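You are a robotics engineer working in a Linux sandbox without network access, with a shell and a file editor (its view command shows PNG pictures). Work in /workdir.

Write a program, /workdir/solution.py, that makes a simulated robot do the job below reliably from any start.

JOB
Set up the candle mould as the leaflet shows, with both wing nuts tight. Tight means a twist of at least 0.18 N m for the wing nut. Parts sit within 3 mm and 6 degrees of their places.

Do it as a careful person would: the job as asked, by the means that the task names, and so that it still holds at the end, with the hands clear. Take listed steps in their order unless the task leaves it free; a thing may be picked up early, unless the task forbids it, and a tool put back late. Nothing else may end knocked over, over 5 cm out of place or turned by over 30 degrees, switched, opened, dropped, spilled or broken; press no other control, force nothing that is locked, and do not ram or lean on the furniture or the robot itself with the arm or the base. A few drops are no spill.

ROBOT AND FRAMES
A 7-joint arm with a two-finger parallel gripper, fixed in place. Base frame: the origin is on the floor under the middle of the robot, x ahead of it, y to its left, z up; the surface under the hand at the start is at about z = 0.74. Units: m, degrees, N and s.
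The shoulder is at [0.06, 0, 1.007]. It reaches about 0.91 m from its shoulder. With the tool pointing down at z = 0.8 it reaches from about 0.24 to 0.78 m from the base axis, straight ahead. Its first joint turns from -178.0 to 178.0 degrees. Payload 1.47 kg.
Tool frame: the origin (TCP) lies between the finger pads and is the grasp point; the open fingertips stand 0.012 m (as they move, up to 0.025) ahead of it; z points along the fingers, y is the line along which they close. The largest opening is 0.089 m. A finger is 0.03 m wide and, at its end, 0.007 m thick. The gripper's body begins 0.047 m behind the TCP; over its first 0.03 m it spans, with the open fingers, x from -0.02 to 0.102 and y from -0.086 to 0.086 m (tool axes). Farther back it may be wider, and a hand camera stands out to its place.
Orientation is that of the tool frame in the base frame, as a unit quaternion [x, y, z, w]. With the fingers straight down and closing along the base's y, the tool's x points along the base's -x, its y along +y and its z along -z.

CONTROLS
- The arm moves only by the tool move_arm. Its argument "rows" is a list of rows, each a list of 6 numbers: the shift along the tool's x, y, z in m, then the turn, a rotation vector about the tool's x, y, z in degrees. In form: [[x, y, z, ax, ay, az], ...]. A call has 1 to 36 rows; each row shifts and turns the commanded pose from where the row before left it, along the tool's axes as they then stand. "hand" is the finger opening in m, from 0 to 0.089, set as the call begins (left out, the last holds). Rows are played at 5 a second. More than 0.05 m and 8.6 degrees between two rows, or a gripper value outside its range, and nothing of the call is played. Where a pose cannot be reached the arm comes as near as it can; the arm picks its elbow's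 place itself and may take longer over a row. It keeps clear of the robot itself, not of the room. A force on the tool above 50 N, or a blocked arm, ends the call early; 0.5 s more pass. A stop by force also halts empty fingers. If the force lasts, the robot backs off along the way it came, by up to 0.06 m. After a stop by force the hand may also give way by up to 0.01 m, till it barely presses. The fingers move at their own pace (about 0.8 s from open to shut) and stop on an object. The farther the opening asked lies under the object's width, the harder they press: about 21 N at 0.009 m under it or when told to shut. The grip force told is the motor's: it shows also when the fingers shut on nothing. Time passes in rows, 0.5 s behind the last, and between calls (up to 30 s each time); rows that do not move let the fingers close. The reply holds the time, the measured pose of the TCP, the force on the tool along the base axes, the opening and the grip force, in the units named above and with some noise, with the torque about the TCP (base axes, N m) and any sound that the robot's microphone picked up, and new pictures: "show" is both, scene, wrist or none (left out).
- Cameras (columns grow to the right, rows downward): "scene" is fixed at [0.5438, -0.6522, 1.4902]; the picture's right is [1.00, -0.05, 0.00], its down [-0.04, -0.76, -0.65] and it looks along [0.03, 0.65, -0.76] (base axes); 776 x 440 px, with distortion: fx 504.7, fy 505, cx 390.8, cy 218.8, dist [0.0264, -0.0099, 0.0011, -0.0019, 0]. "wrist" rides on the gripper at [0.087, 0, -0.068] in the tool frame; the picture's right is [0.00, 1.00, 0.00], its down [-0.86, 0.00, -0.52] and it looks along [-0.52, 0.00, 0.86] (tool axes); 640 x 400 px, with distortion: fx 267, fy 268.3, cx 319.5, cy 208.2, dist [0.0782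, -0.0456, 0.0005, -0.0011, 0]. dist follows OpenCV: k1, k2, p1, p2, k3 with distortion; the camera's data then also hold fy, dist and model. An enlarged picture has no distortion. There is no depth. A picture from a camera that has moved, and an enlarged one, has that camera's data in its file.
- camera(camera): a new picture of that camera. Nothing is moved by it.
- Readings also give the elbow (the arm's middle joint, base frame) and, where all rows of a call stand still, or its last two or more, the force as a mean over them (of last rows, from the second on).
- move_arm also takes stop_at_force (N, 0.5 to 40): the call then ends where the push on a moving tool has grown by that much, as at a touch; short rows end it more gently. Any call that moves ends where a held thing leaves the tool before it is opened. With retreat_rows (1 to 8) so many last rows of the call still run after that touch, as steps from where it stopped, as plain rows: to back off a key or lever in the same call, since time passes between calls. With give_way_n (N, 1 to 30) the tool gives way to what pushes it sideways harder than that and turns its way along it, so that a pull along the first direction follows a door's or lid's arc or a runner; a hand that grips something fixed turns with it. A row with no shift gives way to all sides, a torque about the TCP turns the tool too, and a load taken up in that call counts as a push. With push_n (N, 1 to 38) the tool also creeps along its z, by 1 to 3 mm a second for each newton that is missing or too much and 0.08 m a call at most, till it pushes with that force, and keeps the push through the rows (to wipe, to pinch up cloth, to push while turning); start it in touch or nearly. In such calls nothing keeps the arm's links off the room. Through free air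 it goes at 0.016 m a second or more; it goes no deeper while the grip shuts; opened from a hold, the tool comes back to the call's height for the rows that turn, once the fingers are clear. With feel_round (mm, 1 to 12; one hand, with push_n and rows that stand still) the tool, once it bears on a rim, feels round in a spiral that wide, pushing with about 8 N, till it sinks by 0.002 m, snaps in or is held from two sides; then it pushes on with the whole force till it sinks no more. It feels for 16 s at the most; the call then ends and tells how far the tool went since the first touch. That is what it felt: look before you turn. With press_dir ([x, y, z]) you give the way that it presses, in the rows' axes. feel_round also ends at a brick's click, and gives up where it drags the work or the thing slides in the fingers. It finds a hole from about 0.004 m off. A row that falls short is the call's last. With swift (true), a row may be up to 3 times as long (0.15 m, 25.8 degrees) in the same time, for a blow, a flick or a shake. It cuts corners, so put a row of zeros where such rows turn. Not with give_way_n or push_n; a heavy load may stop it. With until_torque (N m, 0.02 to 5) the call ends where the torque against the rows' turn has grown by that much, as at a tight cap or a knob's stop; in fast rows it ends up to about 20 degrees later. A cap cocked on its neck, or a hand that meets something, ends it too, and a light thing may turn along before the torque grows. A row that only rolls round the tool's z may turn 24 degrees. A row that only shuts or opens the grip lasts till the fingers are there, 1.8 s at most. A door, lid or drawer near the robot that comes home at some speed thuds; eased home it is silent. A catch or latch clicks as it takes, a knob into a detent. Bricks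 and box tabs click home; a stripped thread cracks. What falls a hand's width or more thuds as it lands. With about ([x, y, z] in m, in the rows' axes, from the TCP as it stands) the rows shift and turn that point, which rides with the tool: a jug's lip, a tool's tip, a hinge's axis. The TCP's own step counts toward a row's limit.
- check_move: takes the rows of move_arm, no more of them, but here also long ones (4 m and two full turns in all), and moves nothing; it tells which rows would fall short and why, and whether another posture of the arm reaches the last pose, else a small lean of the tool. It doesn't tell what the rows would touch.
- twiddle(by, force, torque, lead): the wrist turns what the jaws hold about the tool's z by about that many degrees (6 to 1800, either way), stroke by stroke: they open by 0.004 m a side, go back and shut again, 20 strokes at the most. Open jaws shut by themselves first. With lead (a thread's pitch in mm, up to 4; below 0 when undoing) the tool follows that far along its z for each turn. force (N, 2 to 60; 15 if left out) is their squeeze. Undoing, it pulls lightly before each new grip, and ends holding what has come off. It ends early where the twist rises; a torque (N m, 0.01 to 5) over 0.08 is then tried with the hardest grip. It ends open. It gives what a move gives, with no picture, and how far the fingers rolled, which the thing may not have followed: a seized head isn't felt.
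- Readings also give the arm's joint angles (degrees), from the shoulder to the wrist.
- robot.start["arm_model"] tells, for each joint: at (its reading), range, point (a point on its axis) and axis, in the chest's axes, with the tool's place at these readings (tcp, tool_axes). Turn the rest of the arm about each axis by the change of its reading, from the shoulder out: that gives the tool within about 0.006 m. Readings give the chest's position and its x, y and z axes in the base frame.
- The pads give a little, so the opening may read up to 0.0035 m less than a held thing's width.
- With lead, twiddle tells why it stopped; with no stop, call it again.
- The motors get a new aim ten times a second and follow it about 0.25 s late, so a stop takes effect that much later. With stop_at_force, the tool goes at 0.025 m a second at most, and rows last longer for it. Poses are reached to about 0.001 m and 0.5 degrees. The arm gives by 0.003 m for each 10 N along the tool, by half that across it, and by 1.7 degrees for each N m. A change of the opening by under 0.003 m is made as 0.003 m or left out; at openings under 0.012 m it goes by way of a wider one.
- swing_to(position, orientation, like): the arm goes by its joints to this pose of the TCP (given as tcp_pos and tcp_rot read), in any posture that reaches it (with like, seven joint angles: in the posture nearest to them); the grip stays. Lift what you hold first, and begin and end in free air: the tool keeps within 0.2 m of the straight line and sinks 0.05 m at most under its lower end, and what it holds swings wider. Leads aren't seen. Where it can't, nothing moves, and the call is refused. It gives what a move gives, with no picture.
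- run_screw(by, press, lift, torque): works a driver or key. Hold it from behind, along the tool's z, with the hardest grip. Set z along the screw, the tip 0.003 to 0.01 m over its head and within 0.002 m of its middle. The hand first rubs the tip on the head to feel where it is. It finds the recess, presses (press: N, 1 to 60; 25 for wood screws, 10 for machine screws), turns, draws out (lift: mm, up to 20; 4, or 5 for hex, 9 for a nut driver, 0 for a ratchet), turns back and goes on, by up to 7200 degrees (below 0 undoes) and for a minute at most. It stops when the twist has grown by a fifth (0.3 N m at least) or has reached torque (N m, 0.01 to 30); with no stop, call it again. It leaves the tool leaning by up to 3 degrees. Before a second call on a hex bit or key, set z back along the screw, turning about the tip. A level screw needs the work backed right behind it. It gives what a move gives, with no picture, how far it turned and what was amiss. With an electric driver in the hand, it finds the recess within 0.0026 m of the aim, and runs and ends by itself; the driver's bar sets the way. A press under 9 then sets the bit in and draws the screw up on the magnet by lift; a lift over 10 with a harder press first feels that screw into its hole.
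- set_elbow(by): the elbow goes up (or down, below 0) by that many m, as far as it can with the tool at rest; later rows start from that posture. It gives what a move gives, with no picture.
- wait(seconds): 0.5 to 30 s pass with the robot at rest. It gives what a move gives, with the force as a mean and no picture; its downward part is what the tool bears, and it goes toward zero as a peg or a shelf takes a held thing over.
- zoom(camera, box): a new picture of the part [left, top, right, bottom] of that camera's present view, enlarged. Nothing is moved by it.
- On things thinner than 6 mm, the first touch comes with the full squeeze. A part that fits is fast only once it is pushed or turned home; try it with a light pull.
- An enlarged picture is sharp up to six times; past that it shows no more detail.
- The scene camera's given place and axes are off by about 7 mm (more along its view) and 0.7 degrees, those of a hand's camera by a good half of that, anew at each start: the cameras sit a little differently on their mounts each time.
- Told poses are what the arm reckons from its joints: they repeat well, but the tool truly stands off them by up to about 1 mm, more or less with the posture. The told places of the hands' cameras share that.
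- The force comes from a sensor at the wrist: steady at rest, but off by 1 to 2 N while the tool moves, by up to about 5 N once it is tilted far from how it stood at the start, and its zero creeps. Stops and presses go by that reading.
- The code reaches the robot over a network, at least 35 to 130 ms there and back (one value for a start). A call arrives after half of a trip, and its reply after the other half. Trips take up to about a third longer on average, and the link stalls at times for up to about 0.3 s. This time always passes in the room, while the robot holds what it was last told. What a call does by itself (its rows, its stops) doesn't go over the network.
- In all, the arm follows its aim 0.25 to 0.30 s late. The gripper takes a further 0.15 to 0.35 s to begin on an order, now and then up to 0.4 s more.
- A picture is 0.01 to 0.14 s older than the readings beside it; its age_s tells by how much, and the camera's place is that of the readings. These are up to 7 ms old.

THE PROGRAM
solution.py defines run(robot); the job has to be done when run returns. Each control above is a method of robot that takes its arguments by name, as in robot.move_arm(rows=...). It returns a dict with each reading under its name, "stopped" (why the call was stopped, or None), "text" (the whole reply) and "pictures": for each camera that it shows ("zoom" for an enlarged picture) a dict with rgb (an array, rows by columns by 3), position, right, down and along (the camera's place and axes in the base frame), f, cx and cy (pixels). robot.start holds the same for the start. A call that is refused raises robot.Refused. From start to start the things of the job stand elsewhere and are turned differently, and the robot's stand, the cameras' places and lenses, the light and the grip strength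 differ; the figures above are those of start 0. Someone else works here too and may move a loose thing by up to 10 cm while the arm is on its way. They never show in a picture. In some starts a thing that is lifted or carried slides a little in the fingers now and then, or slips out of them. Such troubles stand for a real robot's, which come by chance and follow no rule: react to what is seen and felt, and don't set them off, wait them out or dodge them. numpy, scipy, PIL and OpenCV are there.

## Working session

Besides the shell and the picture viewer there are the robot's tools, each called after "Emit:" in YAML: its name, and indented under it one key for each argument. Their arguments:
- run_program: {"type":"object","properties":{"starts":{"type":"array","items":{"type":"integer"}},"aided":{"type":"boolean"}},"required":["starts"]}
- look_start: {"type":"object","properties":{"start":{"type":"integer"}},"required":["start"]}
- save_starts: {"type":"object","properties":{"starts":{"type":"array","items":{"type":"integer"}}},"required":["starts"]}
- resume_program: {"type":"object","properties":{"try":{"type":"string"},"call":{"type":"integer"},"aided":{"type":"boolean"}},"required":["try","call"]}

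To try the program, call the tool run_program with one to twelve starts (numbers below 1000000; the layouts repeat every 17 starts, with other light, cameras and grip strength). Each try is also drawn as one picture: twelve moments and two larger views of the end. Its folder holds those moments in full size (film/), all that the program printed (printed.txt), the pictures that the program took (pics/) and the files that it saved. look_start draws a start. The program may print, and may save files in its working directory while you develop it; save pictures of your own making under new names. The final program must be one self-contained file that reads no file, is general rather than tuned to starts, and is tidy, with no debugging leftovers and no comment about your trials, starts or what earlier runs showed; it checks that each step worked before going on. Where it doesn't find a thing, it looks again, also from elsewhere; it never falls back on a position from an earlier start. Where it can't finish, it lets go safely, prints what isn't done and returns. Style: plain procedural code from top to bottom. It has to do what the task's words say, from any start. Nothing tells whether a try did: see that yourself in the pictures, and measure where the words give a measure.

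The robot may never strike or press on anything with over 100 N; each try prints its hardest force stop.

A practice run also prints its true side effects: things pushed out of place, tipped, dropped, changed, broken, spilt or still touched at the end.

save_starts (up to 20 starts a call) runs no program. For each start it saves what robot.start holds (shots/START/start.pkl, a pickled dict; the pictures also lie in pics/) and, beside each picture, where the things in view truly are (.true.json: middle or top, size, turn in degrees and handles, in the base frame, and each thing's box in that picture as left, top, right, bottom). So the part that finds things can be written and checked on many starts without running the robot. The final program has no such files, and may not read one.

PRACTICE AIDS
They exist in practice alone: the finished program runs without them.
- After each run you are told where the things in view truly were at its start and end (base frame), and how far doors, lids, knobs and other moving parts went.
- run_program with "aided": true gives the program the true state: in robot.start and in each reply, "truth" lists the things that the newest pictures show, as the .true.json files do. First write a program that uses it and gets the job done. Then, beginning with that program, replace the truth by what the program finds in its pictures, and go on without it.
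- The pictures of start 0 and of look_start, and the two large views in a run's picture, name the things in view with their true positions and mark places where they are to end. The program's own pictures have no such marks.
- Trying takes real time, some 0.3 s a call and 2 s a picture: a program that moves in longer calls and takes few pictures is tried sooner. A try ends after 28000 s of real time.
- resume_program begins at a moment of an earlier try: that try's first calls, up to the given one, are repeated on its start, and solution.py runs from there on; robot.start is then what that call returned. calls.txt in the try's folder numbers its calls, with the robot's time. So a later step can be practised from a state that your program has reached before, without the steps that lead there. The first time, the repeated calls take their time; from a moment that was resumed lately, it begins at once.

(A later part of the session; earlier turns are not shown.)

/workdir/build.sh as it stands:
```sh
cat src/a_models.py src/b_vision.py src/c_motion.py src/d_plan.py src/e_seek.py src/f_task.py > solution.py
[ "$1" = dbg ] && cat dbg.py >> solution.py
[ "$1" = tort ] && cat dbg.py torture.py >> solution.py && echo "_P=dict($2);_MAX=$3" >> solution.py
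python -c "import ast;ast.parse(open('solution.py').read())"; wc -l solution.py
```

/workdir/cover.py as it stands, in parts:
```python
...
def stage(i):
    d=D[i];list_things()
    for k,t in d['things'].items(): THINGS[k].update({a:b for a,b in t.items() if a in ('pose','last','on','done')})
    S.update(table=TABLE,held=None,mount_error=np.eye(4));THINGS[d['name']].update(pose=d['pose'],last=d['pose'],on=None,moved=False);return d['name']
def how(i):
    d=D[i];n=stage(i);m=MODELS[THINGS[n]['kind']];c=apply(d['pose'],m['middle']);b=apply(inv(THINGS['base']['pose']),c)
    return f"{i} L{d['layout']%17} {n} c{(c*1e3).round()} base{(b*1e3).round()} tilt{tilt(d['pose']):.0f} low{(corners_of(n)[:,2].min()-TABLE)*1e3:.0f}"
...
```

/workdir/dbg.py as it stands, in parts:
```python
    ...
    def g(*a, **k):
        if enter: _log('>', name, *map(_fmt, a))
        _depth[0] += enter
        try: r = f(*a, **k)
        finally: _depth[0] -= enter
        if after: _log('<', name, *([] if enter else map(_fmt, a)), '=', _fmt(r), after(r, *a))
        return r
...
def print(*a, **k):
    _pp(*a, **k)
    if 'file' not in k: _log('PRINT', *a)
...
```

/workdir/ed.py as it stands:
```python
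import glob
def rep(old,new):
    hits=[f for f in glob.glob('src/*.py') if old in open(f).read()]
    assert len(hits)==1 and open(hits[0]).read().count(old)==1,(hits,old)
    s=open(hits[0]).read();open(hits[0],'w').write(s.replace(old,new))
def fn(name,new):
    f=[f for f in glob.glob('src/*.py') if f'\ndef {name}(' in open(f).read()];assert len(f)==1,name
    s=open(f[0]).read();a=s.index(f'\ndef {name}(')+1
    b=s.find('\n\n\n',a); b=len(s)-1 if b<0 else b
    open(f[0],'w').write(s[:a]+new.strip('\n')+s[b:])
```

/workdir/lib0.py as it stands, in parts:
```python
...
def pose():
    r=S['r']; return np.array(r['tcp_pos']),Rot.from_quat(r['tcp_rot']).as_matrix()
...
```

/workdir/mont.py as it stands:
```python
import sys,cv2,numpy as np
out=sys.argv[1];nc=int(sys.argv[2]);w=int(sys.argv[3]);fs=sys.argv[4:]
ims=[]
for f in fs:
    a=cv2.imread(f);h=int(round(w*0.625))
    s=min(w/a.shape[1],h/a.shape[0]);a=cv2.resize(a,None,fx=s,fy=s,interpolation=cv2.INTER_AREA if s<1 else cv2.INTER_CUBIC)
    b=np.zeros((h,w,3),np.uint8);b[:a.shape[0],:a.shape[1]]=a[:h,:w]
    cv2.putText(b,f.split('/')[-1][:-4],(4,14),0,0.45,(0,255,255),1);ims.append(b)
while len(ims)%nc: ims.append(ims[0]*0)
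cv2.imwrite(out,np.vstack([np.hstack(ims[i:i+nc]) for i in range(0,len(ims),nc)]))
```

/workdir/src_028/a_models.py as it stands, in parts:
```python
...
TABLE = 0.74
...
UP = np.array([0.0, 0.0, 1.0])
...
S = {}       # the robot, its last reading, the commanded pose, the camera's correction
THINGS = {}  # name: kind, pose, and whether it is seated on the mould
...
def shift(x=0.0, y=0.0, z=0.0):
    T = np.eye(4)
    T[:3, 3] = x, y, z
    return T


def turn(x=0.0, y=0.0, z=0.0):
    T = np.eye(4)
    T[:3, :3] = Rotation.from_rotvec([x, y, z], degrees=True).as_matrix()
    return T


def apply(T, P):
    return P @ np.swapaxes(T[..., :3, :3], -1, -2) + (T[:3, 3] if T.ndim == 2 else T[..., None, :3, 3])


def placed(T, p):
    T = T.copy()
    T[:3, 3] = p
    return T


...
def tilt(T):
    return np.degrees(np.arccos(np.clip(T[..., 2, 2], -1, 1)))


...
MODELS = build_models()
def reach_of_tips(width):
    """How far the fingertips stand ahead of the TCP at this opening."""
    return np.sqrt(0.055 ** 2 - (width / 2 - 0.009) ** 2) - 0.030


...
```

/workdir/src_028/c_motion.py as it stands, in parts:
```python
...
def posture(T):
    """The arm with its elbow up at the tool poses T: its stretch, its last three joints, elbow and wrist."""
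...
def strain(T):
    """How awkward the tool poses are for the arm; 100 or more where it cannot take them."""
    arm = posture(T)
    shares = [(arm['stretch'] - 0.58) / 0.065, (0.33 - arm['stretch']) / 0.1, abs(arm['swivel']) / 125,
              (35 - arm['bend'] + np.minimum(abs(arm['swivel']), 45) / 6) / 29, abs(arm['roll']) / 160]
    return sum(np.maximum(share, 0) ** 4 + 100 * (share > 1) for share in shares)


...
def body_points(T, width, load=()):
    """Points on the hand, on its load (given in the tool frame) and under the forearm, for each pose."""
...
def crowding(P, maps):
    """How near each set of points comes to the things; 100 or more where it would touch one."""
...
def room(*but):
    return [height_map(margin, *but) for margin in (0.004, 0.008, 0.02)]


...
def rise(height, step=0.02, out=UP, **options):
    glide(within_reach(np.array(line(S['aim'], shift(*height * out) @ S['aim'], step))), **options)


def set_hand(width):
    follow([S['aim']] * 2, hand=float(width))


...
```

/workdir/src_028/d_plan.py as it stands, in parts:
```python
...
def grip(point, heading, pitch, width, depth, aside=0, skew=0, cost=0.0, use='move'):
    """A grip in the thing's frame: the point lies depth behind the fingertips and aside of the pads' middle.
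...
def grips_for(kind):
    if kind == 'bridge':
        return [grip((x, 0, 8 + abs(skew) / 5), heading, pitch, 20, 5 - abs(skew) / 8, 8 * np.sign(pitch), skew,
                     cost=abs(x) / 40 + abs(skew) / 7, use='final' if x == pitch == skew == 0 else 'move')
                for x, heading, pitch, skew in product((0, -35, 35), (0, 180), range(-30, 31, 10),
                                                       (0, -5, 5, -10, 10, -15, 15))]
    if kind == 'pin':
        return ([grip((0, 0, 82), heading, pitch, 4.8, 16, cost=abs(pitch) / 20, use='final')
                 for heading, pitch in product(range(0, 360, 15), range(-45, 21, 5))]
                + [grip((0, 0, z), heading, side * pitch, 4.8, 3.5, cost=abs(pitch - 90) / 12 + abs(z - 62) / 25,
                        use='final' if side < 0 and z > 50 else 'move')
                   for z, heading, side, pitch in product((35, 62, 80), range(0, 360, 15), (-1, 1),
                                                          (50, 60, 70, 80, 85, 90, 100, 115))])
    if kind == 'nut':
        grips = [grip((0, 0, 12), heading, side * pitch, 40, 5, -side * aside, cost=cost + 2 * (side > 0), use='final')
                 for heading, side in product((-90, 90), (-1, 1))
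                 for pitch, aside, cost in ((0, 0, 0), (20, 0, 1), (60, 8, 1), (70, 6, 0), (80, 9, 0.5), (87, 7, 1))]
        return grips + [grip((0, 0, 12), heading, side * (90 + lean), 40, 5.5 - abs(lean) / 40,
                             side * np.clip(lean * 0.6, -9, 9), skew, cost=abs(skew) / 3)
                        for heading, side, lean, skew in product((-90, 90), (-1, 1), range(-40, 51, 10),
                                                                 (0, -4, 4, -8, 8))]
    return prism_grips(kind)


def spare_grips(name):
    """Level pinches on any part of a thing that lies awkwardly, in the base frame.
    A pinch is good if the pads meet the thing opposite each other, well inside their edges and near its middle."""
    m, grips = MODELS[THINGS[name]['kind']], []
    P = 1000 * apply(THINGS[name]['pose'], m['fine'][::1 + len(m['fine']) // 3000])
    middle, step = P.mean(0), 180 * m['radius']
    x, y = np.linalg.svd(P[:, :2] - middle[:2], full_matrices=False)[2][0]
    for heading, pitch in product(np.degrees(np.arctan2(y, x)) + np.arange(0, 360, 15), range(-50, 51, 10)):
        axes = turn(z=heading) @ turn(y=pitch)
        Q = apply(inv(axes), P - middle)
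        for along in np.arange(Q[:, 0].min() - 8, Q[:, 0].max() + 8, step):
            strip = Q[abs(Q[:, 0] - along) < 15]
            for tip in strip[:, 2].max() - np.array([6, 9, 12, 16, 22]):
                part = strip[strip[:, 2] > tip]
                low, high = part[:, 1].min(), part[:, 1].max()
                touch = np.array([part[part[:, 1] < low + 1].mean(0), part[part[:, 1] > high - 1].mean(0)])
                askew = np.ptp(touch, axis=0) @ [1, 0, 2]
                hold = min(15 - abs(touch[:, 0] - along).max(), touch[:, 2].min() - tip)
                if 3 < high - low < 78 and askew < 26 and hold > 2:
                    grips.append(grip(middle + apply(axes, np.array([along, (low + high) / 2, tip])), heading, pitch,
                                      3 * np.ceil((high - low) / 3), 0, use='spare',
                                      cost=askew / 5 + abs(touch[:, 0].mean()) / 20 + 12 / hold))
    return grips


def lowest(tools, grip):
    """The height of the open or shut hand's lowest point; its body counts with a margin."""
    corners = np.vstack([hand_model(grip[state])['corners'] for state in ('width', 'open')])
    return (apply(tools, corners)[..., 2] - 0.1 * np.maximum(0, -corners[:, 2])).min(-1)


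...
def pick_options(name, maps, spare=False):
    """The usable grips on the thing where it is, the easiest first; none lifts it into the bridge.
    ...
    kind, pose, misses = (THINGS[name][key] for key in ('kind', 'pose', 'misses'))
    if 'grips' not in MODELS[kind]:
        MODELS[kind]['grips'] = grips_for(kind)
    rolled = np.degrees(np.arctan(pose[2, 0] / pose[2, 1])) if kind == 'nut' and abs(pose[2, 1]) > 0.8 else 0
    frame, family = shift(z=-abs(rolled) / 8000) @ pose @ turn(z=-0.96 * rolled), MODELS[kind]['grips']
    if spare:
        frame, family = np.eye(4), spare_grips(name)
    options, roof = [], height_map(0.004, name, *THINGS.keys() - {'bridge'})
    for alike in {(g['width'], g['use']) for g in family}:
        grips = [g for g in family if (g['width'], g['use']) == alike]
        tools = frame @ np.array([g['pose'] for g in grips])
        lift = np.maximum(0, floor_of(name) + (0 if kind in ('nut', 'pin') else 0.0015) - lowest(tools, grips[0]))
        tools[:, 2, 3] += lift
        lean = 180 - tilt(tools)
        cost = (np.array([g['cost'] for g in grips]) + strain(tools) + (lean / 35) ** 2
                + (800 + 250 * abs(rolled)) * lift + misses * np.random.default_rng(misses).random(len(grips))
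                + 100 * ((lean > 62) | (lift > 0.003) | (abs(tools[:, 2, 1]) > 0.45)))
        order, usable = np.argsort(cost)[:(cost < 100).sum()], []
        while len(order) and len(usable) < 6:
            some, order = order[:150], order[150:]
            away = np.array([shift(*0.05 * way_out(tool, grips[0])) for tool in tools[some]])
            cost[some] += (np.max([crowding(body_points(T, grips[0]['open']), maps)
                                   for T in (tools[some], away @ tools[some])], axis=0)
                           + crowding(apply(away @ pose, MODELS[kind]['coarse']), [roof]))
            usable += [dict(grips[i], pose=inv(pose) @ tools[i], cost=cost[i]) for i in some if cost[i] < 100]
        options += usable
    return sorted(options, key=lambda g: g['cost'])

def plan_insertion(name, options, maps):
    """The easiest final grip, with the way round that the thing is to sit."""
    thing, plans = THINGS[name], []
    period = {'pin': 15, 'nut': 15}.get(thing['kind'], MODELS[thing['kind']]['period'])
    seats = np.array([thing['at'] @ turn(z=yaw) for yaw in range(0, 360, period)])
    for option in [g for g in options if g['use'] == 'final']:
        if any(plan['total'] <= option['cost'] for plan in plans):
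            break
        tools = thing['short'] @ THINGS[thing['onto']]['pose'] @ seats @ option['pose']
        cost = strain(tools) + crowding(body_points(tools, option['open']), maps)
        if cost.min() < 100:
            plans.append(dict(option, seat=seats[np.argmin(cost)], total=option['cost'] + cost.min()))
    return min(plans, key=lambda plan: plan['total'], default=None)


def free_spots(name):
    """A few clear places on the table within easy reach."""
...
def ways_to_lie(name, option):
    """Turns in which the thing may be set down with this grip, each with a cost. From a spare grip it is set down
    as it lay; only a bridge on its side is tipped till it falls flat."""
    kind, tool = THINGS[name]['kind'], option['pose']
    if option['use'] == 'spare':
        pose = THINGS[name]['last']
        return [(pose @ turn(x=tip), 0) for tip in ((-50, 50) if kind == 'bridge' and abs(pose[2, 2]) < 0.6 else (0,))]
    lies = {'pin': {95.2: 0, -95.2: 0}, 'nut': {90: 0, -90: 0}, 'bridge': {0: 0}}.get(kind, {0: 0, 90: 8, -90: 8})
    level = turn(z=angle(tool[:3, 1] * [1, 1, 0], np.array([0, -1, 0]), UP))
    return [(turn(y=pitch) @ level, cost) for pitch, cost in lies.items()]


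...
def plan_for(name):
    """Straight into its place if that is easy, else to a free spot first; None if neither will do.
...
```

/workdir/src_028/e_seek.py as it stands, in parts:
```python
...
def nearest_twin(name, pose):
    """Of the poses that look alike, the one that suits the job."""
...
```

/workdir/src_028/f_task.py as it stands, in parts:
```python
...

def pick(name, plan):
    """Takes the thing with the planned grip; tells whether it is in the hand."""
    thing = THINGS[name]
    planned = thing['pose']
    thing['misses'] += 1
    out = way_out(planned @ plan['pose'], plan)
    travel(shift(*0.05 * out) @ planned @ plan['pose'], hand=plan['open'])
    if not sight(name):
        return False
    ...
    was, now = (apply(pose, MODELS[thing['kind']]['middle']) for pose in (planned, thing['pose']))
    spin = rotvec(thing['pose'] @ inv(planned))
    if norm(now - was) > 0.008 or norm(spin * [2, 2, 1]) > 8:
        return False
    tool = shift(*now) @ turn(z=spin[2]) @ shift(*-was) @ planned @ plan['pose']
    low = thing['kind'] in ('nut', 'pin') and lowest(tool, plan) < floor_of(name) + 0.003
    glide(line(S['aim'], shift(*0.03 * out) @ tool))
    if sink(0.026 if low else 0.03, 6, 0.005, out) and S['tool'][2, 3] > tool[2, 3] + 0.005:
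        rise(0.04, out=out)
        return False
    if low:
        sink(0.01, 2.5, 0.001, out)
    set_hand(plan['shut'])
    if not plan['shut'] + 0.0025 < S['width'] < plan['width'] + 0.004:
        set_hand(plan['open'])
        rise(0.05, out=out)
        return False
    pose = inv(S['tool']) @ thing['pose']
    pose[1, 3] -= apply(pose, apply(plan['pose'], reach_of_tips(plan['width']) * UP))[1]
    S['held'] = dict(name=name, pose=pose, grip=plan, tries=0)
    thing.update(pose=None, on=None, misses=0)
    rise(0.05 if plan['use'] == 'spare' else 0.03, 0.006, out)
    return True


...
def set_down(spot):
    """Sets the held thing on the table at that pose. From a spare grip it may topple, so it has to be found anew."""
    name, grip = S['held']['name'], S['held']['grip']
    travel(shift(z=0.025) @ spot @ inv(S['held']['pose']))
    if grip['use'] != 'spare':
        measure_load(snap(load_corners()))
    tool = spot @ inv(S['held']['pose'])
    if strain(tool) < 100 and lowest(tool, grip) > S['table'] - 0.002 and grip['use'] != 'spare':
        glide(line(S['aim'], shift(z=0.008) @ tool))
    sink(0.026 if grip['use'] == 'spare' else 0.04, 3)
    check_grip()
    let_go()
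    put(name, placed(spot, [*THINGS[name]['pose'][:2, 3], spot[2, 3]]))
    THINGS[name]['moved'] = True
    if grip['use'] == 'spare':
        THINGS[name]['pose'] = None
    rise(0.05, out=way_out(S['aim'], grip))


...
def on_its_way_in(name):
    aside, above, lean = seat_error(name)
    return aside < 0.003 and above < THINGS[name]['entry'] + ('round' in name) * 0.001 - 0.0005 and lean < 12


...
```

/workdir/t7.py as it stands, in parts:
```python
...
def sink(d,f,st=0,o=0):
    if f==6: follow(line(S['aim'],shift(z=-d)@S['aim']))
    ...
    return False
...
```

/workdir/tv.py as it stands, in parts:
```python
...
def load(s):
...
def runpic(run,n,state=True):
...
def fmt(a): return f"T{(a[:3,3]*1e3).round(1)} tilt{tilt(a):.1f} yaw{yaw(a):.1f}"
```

```bash
cd /workdir && export OMP_NUM_THREADS=1 OPENBLAS_NUM_THREADS=1; python mont.py m.png 3 640 runs/028_start152/v/030.jpg runs/028_start152/v/031.jpg runs/028_start152/v/032.jpg; grep -E "^ *(10[4-9]|11[01]|17[7-9]|18[0-9]|19[0-3]) " runs/028_start152/log.txt | cut -c1-230 | grep "measure\|sink\|look_over"; cat > t14.py <<'E'
from tv import *
P=pickle.load(open('runs/028_start152/pics.pkl','rb'))
name='six-sided pin'
for n,c in enumerate(P):
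    if c['call'] in range(251,256) or c['call'] in range(264,269):
        runpic('028_start152',n);S['held']=None
        maps=room(name);o=pick_options(name,maps);p=plan_insertion(name,o,maps)
        print(n,c['call'],fmt(THINGS[name]['pose']),len(o),[(round(g['cost'],1),g['use'],round(180-tilt(g['pose']))) for g in o][:30],p and (p['cost'],p['total']))
        if p:
            goal=THINGS['six-sided seal']['pose']@p['seat']
            for h in (0,0.024,0.044): T=shift(z=h)@goal@p['pose'];print(strain(T),{k:np.round(v,3) for k,v in posture(T).items()})
E
python t14.py
```

```text
 108  205.9    < sink 0.0300 6 0.0050 [   0.    0. 1000.] = False z768.2 err[-1. -0. -0.] F[0.2, -0.2, 0.2] w0.0624 g0.0 J[-22, 24, -14, 120, 7, 46, -5]
 111  210.1    !! stopped in row 24: the held thing left the tool; the commanded pose is now the measured one ['heard: thud', 'stopped in row 24: the held thing left the tool; the commanded pose is now the measured one']
 179  399.4    < measure_load pic55 = True pic55 share 0.84 d[ 0. -0.  0.] r[-0. -0.  0.] T[604.8 -18.  792.8] tilt0.2 yaw-90.3 held [ 2.1  0.4 29.4] vs plan [-0.1  0.4  1.1] [ 0.2 -0.2  0.1]
 181  401.3    < measure_load pic56 = True pic56 share 0.77 d[-0.   0.6  0.2] r[ 0.3 -0.   0. ] T[605.1 -17.2 773.1] tilt0.6 yaw-90.2 held [ 3.   0.1 28.9] vs plan [0.8 0.1 0.6] [ 0.2  0.1 -0. ]
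 183  405.4    < sink 0.0112 4 0.0015 = True z788.5 err[0.2 0.2 0. ] F[1.7, 0.1, 0.6] w0.0411 g25.4 J[-7, 28, 9, 109, -21, 43, -73]
 184  405.4    < measure_load pic57 = True pic57 share 0.80 d[-0.   0.1  0. ] r[0.1 0.  0. ] T[605.1 -17.7 759.3] tilt0.2 yaw-90.3 held [ 3.   0.  29.1] vs plan [0.8 0.  0.8] [ 0.2  0.2 -0. ]
 187  409.2  < look_over six-sided seal = True [0.0006 0.0050 0.5365]
 189  413.6    < sink 0.0200 4 0.0030 = True z807.6 err[0.1 0.1 0. ] F[0.3, 0.0, 0.7] w0.0 g21.2 J[-14, 26, 13, 109, -9, 44, -85]
 193  418.7  < look_over six-sided seal = True [0.0005 0.0003 0.2360]
79 251 T[710.6  37.1 750.1] tilt94.5 yaw9.3 26 [(np.float64(0.6), 'final', 90), (np.float64(0.7), 'move', 90), (np.float64(1.2), 'move', 90), (np.float64(1.3), 'move', 90), (np.float64(1.6), 'move', 85), (np.float64(1.7), 'final', 100), (np.float64(1.7), 'move', 100), (np.float64(1.8), 'move', 85), (np.float64(2.0), 'move', 90), (np.float64(2.0), 'move', 100), (np.float64(2.1), 'move', 100), (np.float64(2.1), 'final', 85), (np.float64(2.2), 'move', 90), (np.float64(2.3), 'move', 85), (np.float64(2.4), 'final', 90), (np.float64(2.6), 'move', 90), (np.float64(3.0), 'move', 80), (np.float64(3.1), 'move', 100), (np.float64(3.1), 'move', 100), (np.float64(3.1), 'move', 80), (np.float64(3.4), 'move', 85), (np.float64(3.5), 'final', 100), (np.float64(3.6), 'move', 100), (np.float64(3.7), 'move', 85), (np.float64(5.5), 'move', 115), (np.float64(5.6), 'move', 115)] (np.float64(2.4410766807377344), np.float64(7.925136212365767))
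0.6781574884244976 {'stretch': np.float64(0.583), 'swivel': np.float64(67.182), 'bend': np.float64(110.044), 'roll': np.float64(-140.507), 'elbow': array([ 0.304, -0.141,  1.102]), 'wrist': array([ 0.557, -0.288,  0.907])}
0.6578252433757827 {'stretch': np.float64(0.578), 'swivel': np.float64(67.6), 'bend': np.float64(110.621), 'roll': np.float64(-139.163), 'elbow': array([ 0.299, -0.139,  1.118]), 'wrist': array([ 0.556, -0.288,  0.93 ])}
0.6395251736628169 {'stretch': np.float64(0.575), 'swivel': np.float64(68.003), 'bend': np.float64(111.148), 'roll': np.float64(-137.909), 'elbow': array([ 0.294, -0.136,  1.13 ]), 'wrist': array([ 0.554, -0.288,  0.949])}
80 253 T[710.6  37.1 750.1] tilt94.5 yaw9.3 26 [(np.float64(0.9), 'move', 90), (np.float64(1.4), 'final', 90), (np.float64(1.5), 'move', 90), (np.float64(1.7), 'final', 100), (np.float64(1.7), 'move', 85), (np.float64(1.8), 'move', 100), (np.float64(2.1), 'move', 90), (np.float64(2.1), 'move', 90), (np.float64(2.3), 'move', 100), (np.float64(2.4), 'final', 85), (np.float64(2.5), 'move', 90), (np.float64(2.7), 'move', 100), (np.float64(2.8), 'move', 85), (np.float64(3.0), 'move', 80), (np.float64(3.1), 'final', 90), (np.float64(3.1), 'move', 85), (np.float64(3.2), 'move', 100), (np.float64(3.3), 'move', 80), (np.float64(3.4), 'move', 90), (np.float64(3.5), 'move', 100), (np.float64(3.8), 'move', 100), (np.float64(3.9), 'final', 100), (np.float64(4.1), 'move', 85), (np.float64(4.3), 'move', 85), (np.float64(5.5), 'move', 115), (np.float64(6.5), 'move', 115)] (np.float64(3.081184134638212), np.float64(8.565243666266245))
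0.6781574884244976 {'stretch': np.float64(0.583), 'swivel': np.float64(67.182), 'bend': np.float64(110.044), 'roll': np.float64(-140.507), 'elbow': array([ 0.304, -0.141,  1.102]), 'wrist': array([ 0.557, -0.288,  0.907])}
0.6578252433757827 {'stretch': np.float64(0.578), 'swivel': np.float64(67.6), 'bend': np.float64(110.621), 'roll': np.float64(-139.163), 'elbow': array([ 0.299, -0.139,  1.118]), 'wrist': array([ 0.556, -0.288,  0.93 ])}
0.6395251736628169 {'stretch': np.float64(0.575), 'swivel': np.float64(68.003), 'bend': np.float64(111.148), 'roll': np.float64(-137.909), 'elbow': array([ 0.294, -0.136,  1.13 ]), 'wrist': array([ 0.554, -0.288,  0.949])}
82 266 T[ 463.7 -228.   751.2] tilt95.2 yaw-36.0 34 [(np.float64(0.4), 'move', 90), (np.float64(0.9), 'final', 90), (np.float64(1.0), 'final', 100), (np.float64(1.0), 'move', 100), (np.float64(1.4), 'final', 85), (np.float64(1.5), 'move', 90), (np.float64(1.7), 'move', 85), (np.float64(2.1), 'move', 85), (np.float64(2.1), 'move', 90), (np.float64(2.2), 'move', 80), (np.float64(2.2), 'move', 100), (np.float64(2.3), 'final', 90), (np.float64(2.6), 'final', 80), (np.float64(2.6), 'move', 80), (np.float64(2.6), 'move', 90), (np.float64(2.6), 'move', 90), (np.float64(2.6), 'move', 100), (np.float64(2.7), 'move', 100), (np.float64(2.8), 'move', 85), (np.float64(2.9), 'final', 100), (np.float64(3.2), 'move', 90), (np.float64(3.4), 'move', 80), (np.float64(3.4), 'move', 100), (np.float64(3.5), 'move', 100), (np.float64(3.7), 'final', 85), (np.float64(3.9), 'move', 85), (np.float64(3.9), 'move', 115), (np.float64(4.5), 'move', 85), (np.float64(4.8), 'move', 70), (np.float64(4.9), 'move', 85)] None
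```

View /workdir/m.png

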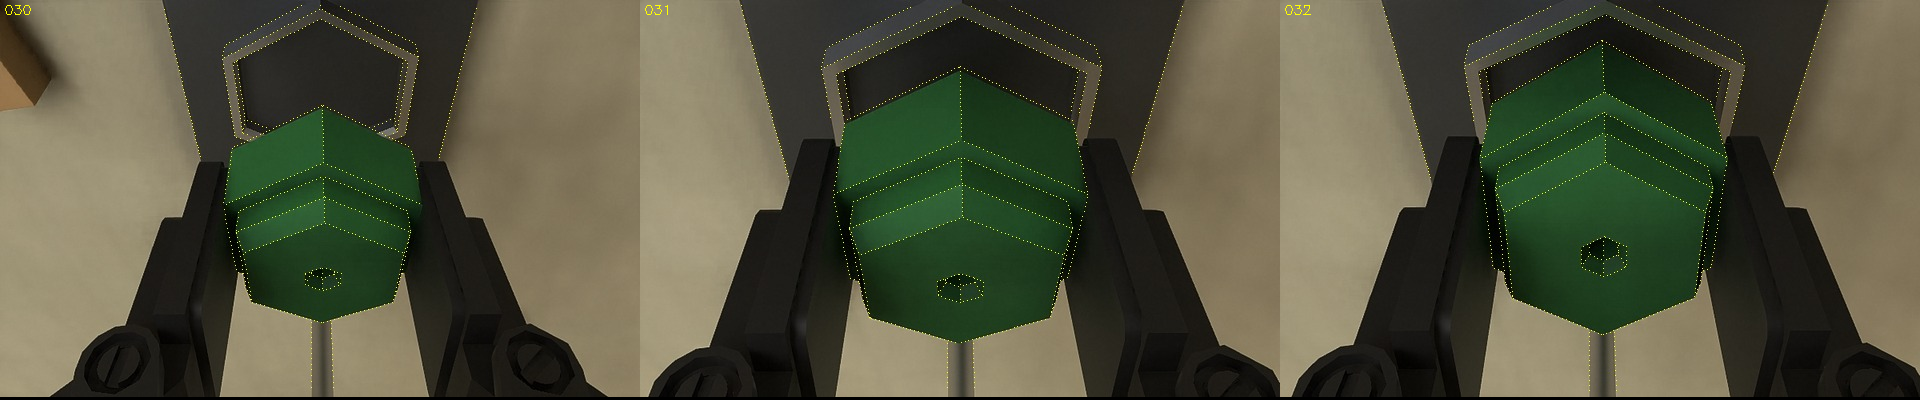

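```bash
cd /workdir && cat > e2.py <<'E'
from ed import *
rep("""        return [grip((x, 0, 8 + abs(skew) / 5), heading, pitch, 20, 5 - abs(skew) / 8, 8 * np.sign(pitch), skew,
                     cost=abs(x) / 40 + abs(skew) / 7, use='final' if x == pitch == skew == 0 else 'move')
                for x, heading, pitch, skew in product((0, -35, 35), (0, 180), range(-30, 31, 10),
                                                       (0, -5, 5, -10, 10, -15, 15))]
""","""        grips = [grip((x, 0, 8 + abs(skew) / 5), heading, pitch, 20, 5 - abs(skew) / 8, 8 * np.sign(pitch), skew,
                      cost=abs(x) / 40 + abs(skew) / 7, use='final' if x == pitch == skew == 0 else 'move')
                 for x, heading, pitch, skew in product((0, -35, 35), (0, 180), range(-30, 31, 10),
                                                        (0, -5, 5, -10, 10, -15, 15))]
        on_edge = [grip((0, 0, 10), heading, 0, 14, 5.5, use='spare') for heading in (0, 180)]
        return grips + [dict(g, pose=shift(z=0.007) @ turn(x=side) @ g['pose']) for g in on_edge for side in (-90, 90)]
""")
rep("""                + [grip((0, 0, z), heading, side * pitch, 4.8, 3.5, cost=abs(pitch - 90) / 12 + abs(z - 62) / 25,
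                        use='final' if side < 0 and z > 50 else 'move')
                   for z, heading, side, pitch in product((35, 62, 80), range(0, 360, 15), (-1, 1),
                                                          (50, 60, 70, 80, 85, 90, 100, 115))])
""","""                + [grip((0, 0, z), heading, side * pitch, 4.8, 3.5, side * aside,
                        cost=abs(pitch - 95) / 30 + abs(z - 62) / 25, use='final' if side < 0 and z > 40 else 'move')
                   for z, heading, side in product((30, 48, 62, 80), range(0, 360, 15), (-1, 1))
                   for pitch, aside in ((45, 11.5), (55, 11.5), (65, 11), (75, 9), (85, 0), (90, 0), (100, -7), (115, -11))])
""")
rep("""                    grips.append(grip(middle + apply(axes, np.array([along, (low + high) / 2, tip])), heading, pitch,
                                      3 * np.ceil((high - low) / 3), 0, use='spare',
                                      cost=askew / 5 + abs(touch[:, 0].mean()) / 20 + 12 / hold))
    return grips
""","""                    grips.append(grip(middle + apply(axes, np.array([along, (low + high) / 2, tip])), heading, pitch,
                                      3 * np.ceil((high - low) / 3), 0, use='spare',
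                                      cost=askew / 5 + abs(touch[:, 0].mean()) / 20 + 12 / hold + 2))
    return grips + [dict(g, open=min(0.0885, g['open'] + 0.008), cost=g['cost'] - 2) for g in grips]
""")
rep("""    for alike in {(g['width'], g['use']) for g in family}:
        grips = [g for g in family if (g['width'], g['use']) == alike]
""","""    for alike in sorted({(g['width'], g['open'], g['use']) for g in family}):
        grips = [g for g in family if (g['width'], g['open'], g['use']) == alike]
""")
rep("""        cost = strain(tools) + crowding(body_points(tools, option['open']), maps)
""","""        cost = strain(tools) + np.max([crowding(body_points(tools, option[state]), maps)
                                       for state in ('width', 'open')], axis=0)
""")
rep("""    as it lay; only a bridge on its side is tipped till it falls flat.\"\"\"""","""    as it lay; only a bridge on its edge and a nut on its wings are tipped, so that they fall over.\"\"\"""")
rep("""        return [(pose @ turn(x=tip), 0) for tip in ((-50, 50) if kind == 'bridge' and abs(pose[2, 2]) < 0.6 else (0,))]
""","""        tip = {'bridge': 50 * (abs(pose[2, 2]) < 0.6), 'nut': 30 * (pose[2, 2] < -0.8)}.get(kind, 0)
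        return [(pose @ turn(x=degrees), 0) for degrees in {-tip, tip}]
""")
rep("sink(0.026 if grip['use'] == 'spare' else 0.04, 3)","sink(0.028 if grip['use'] == 'spare' else 0.04, 3)")
rep("""        rise(0.04, out=out)
        return False
""","""        return back_out(name, out)
""")
rep("""        set_hand(plan['open'])
        rise(0.05, out=out)
        return False
""","""        set_hand(plan['open'])
        return back_out(name, out)
""")
rep('''def pick(name, plan):''','''def back_out(name, out):
    """Leaves a thing that the fingers missed; if it is not the first miss, it has to be found anew."""
    rise(0.05, out=out)
    if THINGS[name]['misses'] > 1:
        THINGS[name]['pose'] = None
    return False


def pick(name, plan):''')
E
python e2.py && sh build.sh && cat > chain.py <<'E'
# follows the recovery plans of modelled drops till the thing can go into its place
__name__='x';exec(open('cover.py').read())
part,key=int(sys.argv[1]),sys.argv[2].split(',');C=Counter();t0=time.time()
idx=[int(a) for a in sys.argv[3:]] or [i for i,d in enumerate(D) if d['name'].split()[-1] in key and abs(d['pose'][0,3]-.65)<.35 and d['pose'][2,3]<1]
for i in idx[part::2]:
    n=stage(i);k=n.split()[-1];t=THINGS[n];m=MODELS[t['kind']];seq=[]
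    if on_its_way_in(n) or (k=='nut' and t['pose'][2,3]>.87): continue
    for _ in range(5):
        p=plan_for(n)
        if not p: seq.append('none');break
        if 'seat' in p: seq.append('SEAT');break
        seq.append('spare' if p['use']=='spare' else 'move');T=p['spot']
        if p['use']=='spare':
            c=apply(T,m['middle']);cands=[turn(z=y)@r@turn(z=s) for r in m['rests'] for y in range(0,360,5) for s in (range(0,360,m['period'] if m['period']<360 else 15 if k=='pin' else 180))]
            if k=='bridge': cands+=[x@turn(x=180) for x in cands]
            if k=='tube': cands+=[x@turn(x=180) for x in cands]
            if k=='nut': cands=[x for x in cands if x[2,2]>-.8]
            T=max(cands,key=lambda x:np.trace(x[:3,:3].T@T[:3,:3]));T=placed(T,(0,0,0));T=placed(T,[*(c-apply(T,m['middle']))[:2],TABLE-apply(T,m['V'])[:,2].min()]);T=nearest_twin(n,T)
        t.update(pose=T,last=T,moved=p['use']!='spare')
    C[k,' '.join(seq)]+=1
    if seq[-1]!='SEAT' or len(sys.argv)>3: print(how(i),seq,p and (round(p['cost'],1),round(p['total'],1),round(180-tilt(p['pose']))),flush=True)
print(sorted(C.items()),round(time.time()-t0))
E
export OMP_NUM_THREADS=1 OPENBLAS_NUM_THREADS=1; (timeout 560 python chain.py 0 pin,tube,bridge > o1.txt 2>&1 & timeout 560 python chain.py 1 pin,tube,bridge > o2.txt 2>&1; wait); cat o1.txt o2.txt | sed 's/np.float64//g' | cut -c1-600
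```

```text
1613 solution.py
44 L0 square pin c[397. 113. 746.] base[-113. -258.    6.] tilt94 low-0 ['move', 'move', 'move', 'move', 'move'] ((0.3), (0.5), 90)
90 L1 six-sided pin c[515. -18. 746.] base[ 18. -90.   6.] tilt94 low-0 ['move', 'move', 'move', 'move', 'move'] ((0.2), (0.6), 90)
92 L1 round pin c[563. 118. 762.] base[-118.  -41.   22.] tilt114 low-0 ['move', 'move', 'move', 'move', 'move'] ((0.2), (0.6), 90)
184 L3 round pin c[677. 125. 758.] base[-174.   73.   18.] tilt90 low9 ['spare', 'move', 'move', 'move', 'move'] ((0.2), (0.6), 90)
230 L4 six-sided pin c[487. -62. 746.] base[ 111. -118.    6.] tilt94 low-0 ['move', 'move', 'move', 'move', 'move'] ((0.2), (0.6), 90)
232 L4 six-sided pin c[519.  25. 753.] base[ 23. -86.  13.] tilt84 low-0 ['move', 'move', 'move', 'move', 'move'] ((0.2), (0.6), 90)
278 L5 square pin c[452. -16. 746.] base[ -33. -153.    6.] tilt94 low-0 ['move', 'move', 'move', 'move', 'move'] ((0.3), (0.7), 90)
280 L5 round pin c[535. 123. 755.] base[-172.  -70.   14.] tilt105 low-0 ['move', 'move', 'move', 'move', 'move'] ((0.3), (0.7), 90)
420 L8 six-sided pin c[678. 101. 754.] base[99. 73. 14.] tilt104 low-0 ['move', 'move', 'move', 'move', 'move'] ((0.2), (0.6), 90)
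466 L9 round pin c[578. 280. 755.] base[-280.  -27.   15.] tilt105 low-0 ['move', 'move', 'move', 'move', 'move'] ((0.2), (0.6), 90)
468 L9 six-sided pin c[ 560. -122.  757.] base[122. -46.  17.] tilt101 low5 ['move', 'move', 'move', 'move', 'move'] ((0.3), (0.5), 90)
513 L10 round pin c[579. 176. 762.] base[-127.  -25.   22.] tilt114 low-0 ['move', 'move', 'move', 'move', 'move'] ((0.2), (0.6), 90)
560 L11 square pin c[682.  11. 761.] base[-10.  77.  20.] tilt95 low14 ['move', 'move', 'move', 'move', 'move'] ((0.2), (0.6), 90)
562 L11 six-sided pin c[472. 214. 746.] base[-214. -133.    6.] tilt94 low-0 ['move', 'move', 'move', 'move', 'move'] ((0.3), (0.5), 90)
606 L12 six-sided pin c[666. 157. 769.] base[44. 62. 29.] tilt105 low14 ['move', 'move', 'move', 'move', 'move'] ((0.3), (0.5), 90)
610 L12 six-sided pin c[733. 269. 746.] base[-69. 129.   6.] tilt94 low-0 ['move', 'move', 'move', 'move', 'move'] ((0.3), (0.5), 90)
700 L14 round pin c[428.  49. 755.] base[ -99. -176.   14.] tilt105 low-0 ['move', 'move', 'move', 'move', 'move'] ((0.3), (0.5), 90)
702 L14 round pin c[678.  20. 764.] base[-71.  73.  25.] tilt100 low14 ['move', 'move', 'move', 'move', 'move'] ((0.3), (0.5), 90)
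748 L15 square pin c[448.  59. 746.] base[  -9. -157.    6.] tilt94 low-0 ['move', 'move', 'move', 'move', 'move'] ((0.2), (0.6), 90)
750 L15 six-sided pin c[554.  31. 755.] base[ 19. -51.  15.] tilt103 low2 ['move', 'move', 'move', 'move', 'move'] ((0.2), (0.6), 90)
795 L16 round pin c[594.  89. 786.] base[-39. -11.  46.] tilt94 low40 ['move', 'move', 'move', 'move', 'move'] ((0.3), (0.5), 90)
797 L16 round pin c[721.  62. 746.] base[-13. 116.   6.] tilt94 low-0 ['move', 'move', 'move', 'move', 'move'] ((0.3), (0.5), 90)
[(('bridge', 'SEAT'), 19), (('bridge', 'move SEAT'), 10), (('bridge', 'spare SEAT'), 12), (('pin', 'SEAT'), 9), (('pin', 'move SEAT'), 6), (('pin', 'move move move move move'), 21), (('pin', 'spare SEAT'), 4), (('pin', 'spare move move move move'), 1), (('tube', 'SEAT'), 27), (('tube', 'move SEAT'), 2), (('tube', 'move move SEAT'), 2)] 88
43 L0 six-sided pin c[712. -16. 754.] base[16. 57. 14.] tilt105 low-0 ['spare', 'move', 'move', 'move', 'move'] ((0.3), (0.5), 90)
45 L0 square pin c[523.  55. 746.] base[ -55. -132.    6.] tilt94 low-0 ['move', 'move', 'move', 'move', 'move'] ((0.3), (0.5), 90)
89 L1 six-sided pin c[ 517. -107.  746.] base[107. -87.   6.] tilt94 low-0 ['move', 'move', 'move', 'move', 'move'] ((0.2), (0.6), 90)
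91 L1 square pin c[705. -42. 746.] base[ 42. 101.   6.] tilt94 low-0 ['move', 'move', 'move', 'move', 'move'] ((0.3), (0.5), 90)
93 L1 six-sided pin c[557. -94. 756.] base[ 94. -48.  16.] tilt80 low-0 ['spare', 'move', 'move', 'move', 'move'] ((0.2), (0.6), 90)
183 L3 square pin c[619. 163. 755.] base[-212.   14.   15.] tilt105 low-0 ['move', 'move', 'move', 'move', 'move'] ((0.2), (0.6), 90)
185 L3 round pin c[575.  40. 761.] base[-89. -30.  21.] tilt95 low14 ['spare', 'move', 'move', 'move', 'move'] ((0.2), (0.6), 90)
187 L3 round pin c[627. 176. 755.] base[-225.   23.   15.] tilt105 low-0 ['move', 'move', 'move', 'move', 'move'] ((0.2), (0.6), 90)
231 L4 square pin c[631.  77. 768.] base[-29.  26.  28.] tilt121 low1 ['spare', 'move', 'move', 'move', 'move'] ((0.2), (0.6), 90)
233 L4 six-sided pin c[604. 273. 755.] base[-225.   -2.   14.] tilt105 low-0 ['move', 'move', 'move', 'move', 'move'] ((0.2), (0.6), 90)
277 L5 square pin c[408. -35. 746.] base[ -14. -197.    6.] tilt94 low-0 ['move', 'move', 'move', 'move', 'move'] ((0.3), (0.7), 90)
279 L5 round pin c[559.  65. 762.] base[-114.  -46.   22.] tilt114 low-0 ['move', 'move', 'move', 'move', 'move'] ((0.3), (0.7), 90)
421 L8 six-sided pin c[473. 396. 746.] base[-196. -132.    6.] tilt94 low-0 ['move', 'move', 'move', 'move', 'move'] ((0.2), (0.6), 90)
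465 L9 six-sided pin c[521. 230. 746.] base[-230.  -84.    6.] tilt94 low-0 ['move', 'move', 'move', 'move', 'move'] ((0.2), (0.6), 90)
467 L9 square pin c[511.   1. 746.] base[ -1. -95.   6.] tilt94 low-0 ['move', 'move', 'move', 'move', 'move'] ((0.2), (0.6), 90)
469 L9 square pin c[545. 148. 746.] base[-148.  -60.    6.] tilt94 low-0 ['move', 'move', 'move', 'move', 'move'] ((0.2), (0.6), 90)
512 L10 round pin c[539. 242. 755.] base[-192.  -65.   15.] tilt105 low-0 ['move', 'move', 'move', 'move', 'move'] ((0.2), (0.6), 90)
561 L11 six-sided pin c[520.  11. 746.] base[-11. -85.   6.] tilt94 low-0 ['move', 'move', 'move', 'move', 'move'] ((0.2), (0.6), 90)
609 L12 six-sided pin c[674. 210. 753.] base[-9. 70. 13.] tilt84 low-0 ['spare', 'move', 'move', 'move', 'move'] ((0.3), (0.5), 90)
701 L14 square pin c[513.  72. 746.] base[-122.  -92.    6.] tilt94 low-0 ['move', 'move', 'move', 'move', 'move'] ((0.3), (0.5), 90)
703 L14 six-sided pin c[494.  75. 754.] base[-125. -110.   13.] tilt83 low-0 ['move', 'move', 'move', 'move', 'move'] ((0.3), (0.5), 90)
747 L15 six-sided pin c[539. -23. 762.] base[ 73. -66.  22.] tilt113 low-0 ['move', 'move', 'move', 'move', 'move'] ((0.2), (0.6), 90)
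749 L15 six-sided pin c[470.  52. 746.] base[  -3. -135.    6.] tilt94 low-0 ['move', 'move', 'move', 'move', 'move'] ((0.2), (0.6), 90)
751 L15 round pin c[542. 266. 746.] base[-216.  -63.    6.] tilt94 low-0 ['move', 'move', 'move', 'move', 'move'] ((0.2), (0.6), 90)
796 L16 round pin c[503. 255. 746.] base[-205. -101.    6.] tilt94 low-0 ['move', 'move', 'move', 'move', 'move'] ((0.3), (0.5), 90)
[(('bridge', 'SEAT'), 19), (('bridge', 'move SEAT'), 7), (('bridge', 'spare SEAT'), 13), (('bridge', 'spare spare SEAT'), 2), (('pin', 'SEAT'), 9), (('pin', 'move SEAT'), 6), (('pin', 'move move move move move'), 20), (('pin', 'spare SEAT'), 2), (('pin', 'spare move move move move'), 5), (('tube', 'SEAT'), 24), (('tube', 'move SEAT'), 5), (('tube', 'move move SEAT'), 1)] 102
```

```bash
cd /workdir && python - <<'E'
from ed import *
rep("4.8, 3.5, side * aside,","4.8, 3.5, -side * aside,")
E
cat > t15.py <<'E'
__name__='x';exec(open('cover.py').read())
for i in (44,90,230):
    n=stage(i);t=THINGS[n];maps=room(n);o=pick_options(n,maps)
    print(how(i))
    for g in o:
        if g['use']=='final':
            p=plan_insertion(n,[g],maps);tip=apply(g['pose'],reach_of_tips(.0048)*UP)
            print('  pitch',round(180-tilt(g['pose'])),'z',round(tip[2]*1e3),'cost %.1f'%g['cost'],'lift %.1f'%((lowest(t['pose']@g['pose'],g)-TABLE)*1e3),p and round(p['total'],1),end=';')
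    print()
E
export OMP_NUM_THREADS=1 OPENBLAS_NUM_THREADS=1; python t15.py
```

```text
44 L0 square pin c[397. 113. 746.] base[-113. -258.    6.] tilt94 low-0
  pitch 100 z 55 cost 1.8 lift 0.0 None;  pitch 90 z 48 cost 2.0 lift 0.0 None;  pitch 100 z 69 cost 2.1 lift 0.0 None;  pitch 90 z 62 cost 2.3 lift 0.0 None;  pitch 115 z 59 cost 3.2 lift 0.0 None;  pitch 85 z 48 cost 3.2 lift 0.0 None;  pitch 75 z 38 cost 3.4 lift 0.0 None;  pitch 115 z 73 cost 3.5 lift 0.0 None;  pitch 90 z 48 cost 3.5 lift 0.0 None;  pitch 75 z 52 cost 3.8 lift 0.0 None;  pitch 65 z 36 cost 3.8 lift 0.0 6.6;  pitch 90 z 62 cost 4.1 lift 0.0 None;  pitch 65 z 50 cost 4.2 lift 0.0 6.7;
90 L1 six-sided pin c[515. -18. 746.] base[ 18. -90.   6.] tilt94 low-0
  pitch 100 z 55 cost 2.7 lift 0.0 None;  pitch 100 z 69 cost 2.8 lift 0.0 None;  pitch 115 z 73 cost 3.6 lift -0.0 None;  pitch 115 z 73 cost 3.8 lift 0.0 None;  pitch 115 z 59 cost 3.9 lift 0.0 None;  pitch 115 z 59 cost 3.9 lift 0.0 None;  pitch 90 z 48 cost 4.5 lift 0.0 None;  pitch 90 z 62 cost 5.0 lift 0.0 None;  pitch 100 z 55 cost 5.8 lift 0.0 None;  pitch 100 z 69 cost 6.3 lift 0.0 None;  pitch 85 z 48 cost 6.7 lift 0.0 None;  pitch 75 z 38 cost 7.2 lift -0.0 None;  pitch 75 z 52 cost 7.3 lift -0.0 None;
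230 L4 six-sided pin c[487. -62. 746.] base[ 111. -118.    6.] tilt94 low-0
  pitch 100 z 55 cost 1.3 lift 0.0 None;  pitch 90 z 48 cost 1.6 lift 0.0 None;  pitch 100 z 69 cost 1.6 lift -0.0 None;  pitch 100 z 55 cost 1.7 lift -0.0 None;  pitch 90 z 48 cost 1.7 lift -0.0 None;  pitch 90 z 62 cost 1.9 lift 0.0 None;  pitch 100 z 69 cost 1.9 lift -0.0 None;  pitch 90 z 62 cost 2.0 lift -0.0 None;  pitch 115 z 59 cost 2.6 lift -0.0 None;  pitch 85 z 48 cost 2.8 lift -0.0 None;  pitch 85 z 48 cost 2.8 lift -0.0 None;  pitch 75 z 38 cost 2.9 lift 0.0 None;  pitch 75 z 38 cost 2.9 lift 0.0 None;  pitch 115 z 73 cost 2.9 lift 0.0 None;  pitch 115 z 59 cost 3.1 lift -0.0 None;  pitch 75 z 52 cost 3.2 lift -0.0 None;  pitch 75 z 52 cost 3.2 lift -0.0 None;  pitch 65 z 36 cost 3.3 lift -0.0 6.5;  pitch 65 z 36 cost 3.3 lift -0.0 6.5;  pitch 115 z 73 cost 3.4 lift -0.0 None;  pitch 65 z 50 cost 3.6 lift 0.0 6.7;  pitch 65 z 50 cost 3.6 lift -0.0 6.7;
```

```bash
cd /workdir && python - <<'E'
from ed import *
rep("""                   for pitch, aside in ((45, 11.5), (55, 11.5), (65, 11), (75, 9), (85, 0), (90, 0), (100, -7), (115, -11))])""",
"""                   for pitch, aside in ((60, 11.5), (65, 11), (75, 9), (85, 5), (95, 0), (105, -5), (120, -11))])""")
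E
export OMP_NUM_THREADS=1 OPENBLAS_NUM_THREADS=1; (timeout 560 python chain.py 0 pin,seal,nut > o1.txt 2>&1 & timeout 560 python chain.py 1 pin,seal,nut > o2.txt 2>&1; wait); cat o1.txt o2.txt | sed 's/np.float64//g' | cut -c1-700
```

```text
238 L5 round seal c[717.  19. 752.] base[-67. 112.  12.] tilt180 low-0 ['spare', 'spare', 'spare', 'spare', 'spare'] ((0.9), (0.9), 180)
676 L14 second nut c[ 604. -203.  747.] base[152.  -0.   7.] tilt118 low-0 ['none'] None
[(('nut', 'SEAT'), 57), (('nut', 'move SEAT'), 36), (('nut', 'none'), 1), (('nut', 'spare SEAT'), 29), (('nut', 'spare move SEAT'), 3), (('pin', 'SEAT'), 25), (('pin', 'move SEAT'), 14), (('pin', 'spare SEAT'), 4), (('seal', 'SEAT'), 78), (('seal', 'move SEAT'), 7), (('seal', 'move move SEAT'), 6), (('seal', 'spare move move SEAT'), 1), (('seal', 'spare spare spare spare spare'), 1)] 216
[(('nut', 'SEAT'), 63), (('nut', 'move SEAT'), 44), (('nut', 'spare SEAT'), 30), (('nut', 'spare move SEAT'), 1), (('pin', 'SEAT'), 20), (('pin', 'move SEAT'), 16), (('pin', 'spare SEAT'), 4), (('seal', 'SEAT'), 87), (('seal', 'move SEAT'), 6), (('seal', 'move move SEAT'), 5)] 214
```

```bash
cd /workdir && python - <<'E'
from ed import *
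rep("some, order = order[:150], order[150:]","some, order = order[:500], order[500:]")
s=open('chain.py').read()
s=s.replace("for i in idx[part::2]:\n    n=stage(i);","rng=np.random.default_rng(part)\nif 'rests' in key: idx=[i for i in idx if i%5==0]\nfor i in idx[part::2]:\n    n=stage(i)\n    if 'rests' in key:\n        mm=MODELS[THINGS[n]['kind']];ri=rng.integers(len(mm['rests']));T=nearest_twin(n,shift(*free_spots(n)[rng.integers(4)])@turn(z=rng.uniform(0,360))@mm['rests'][ri]);THINGS[n].update(pose=T,last=T);D[i]=dict(D[i],pose=T)\n    ")
open('chain.py','w').write(s)
E
export OMP_NUM_THREADS=1 OPENBLAS_NUM_THREADS=1; python chain.py 0 seal 238 | sed 's/np.float64//g'; (timeout 560 python chain.py 0 rests,pin,seal,nut,tube,bridge > o1.txt 2>&1 & timeout 560 python chain.py 1 rests,pin,seal,nut,tube,bridge > o2.txt 2>&1; wait); cat o1.txt o2.txt | sed 's/np.float64//g' | cut -c1-700
```

```text
238 L5 round seal c[717.  19. 752.] base[-67. 112.  12.] tilt180 low-0 ['move', 'move', 'SEAT'] ((0.0), (5.2), 0)
[(('seal', 'move move SEAT'), 1)] 5
[(('bridge', 'SEAT'), 4), (('bridge', 'spare SEAT'), 3), (('nut', 'SEAT'), 26), (('nut', 'move SEAT'), 3), (('nut', 'spare SEAT'), 1), (('nut', 'spare move SEAT'), 1), (('pin', 'SEAT'), 7), (('pin', 'move SEAT'), 1), (('seal', 'SEAT'), 7), (('seal', 'move SEAT'), 9), (('seal', 'move move SEAT'), 9), (('tube', 'SEAT'), 6), (('tube', 'move SEAT'), 2), (('tube', 'move move SEAT'), 1)] 100
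[(('bridge', 'SEAT'), 2), (('bridge', 'spare SEAT'), 7), (('nut', 'SEAT'), 21), (('nut', 'move SEAT'), 4), (('nut', 'spare SEAT'), 5), (('pin', 'SEAT'), 9), (('seal', 'SEAT'), 4), (('seal', 'move SEAT'), 7), (('seal', 'move move SEAT'), 12), (('tube', 'SEAT'), 4), (('tube', 'move SEAT'), 3), (('tube', 'move move SEAT'), 1)] 82
```

```bash
cd /workdir && rm -rf src_029 && cp -r src src_029
rm -rf runs/028_start*/pics runs/028_start*/film; sh build.sh dbg; df -h . | tail -1
```

```text
1696 solution.py
/dev/vda        252G  3.1G   79G   4% /
```

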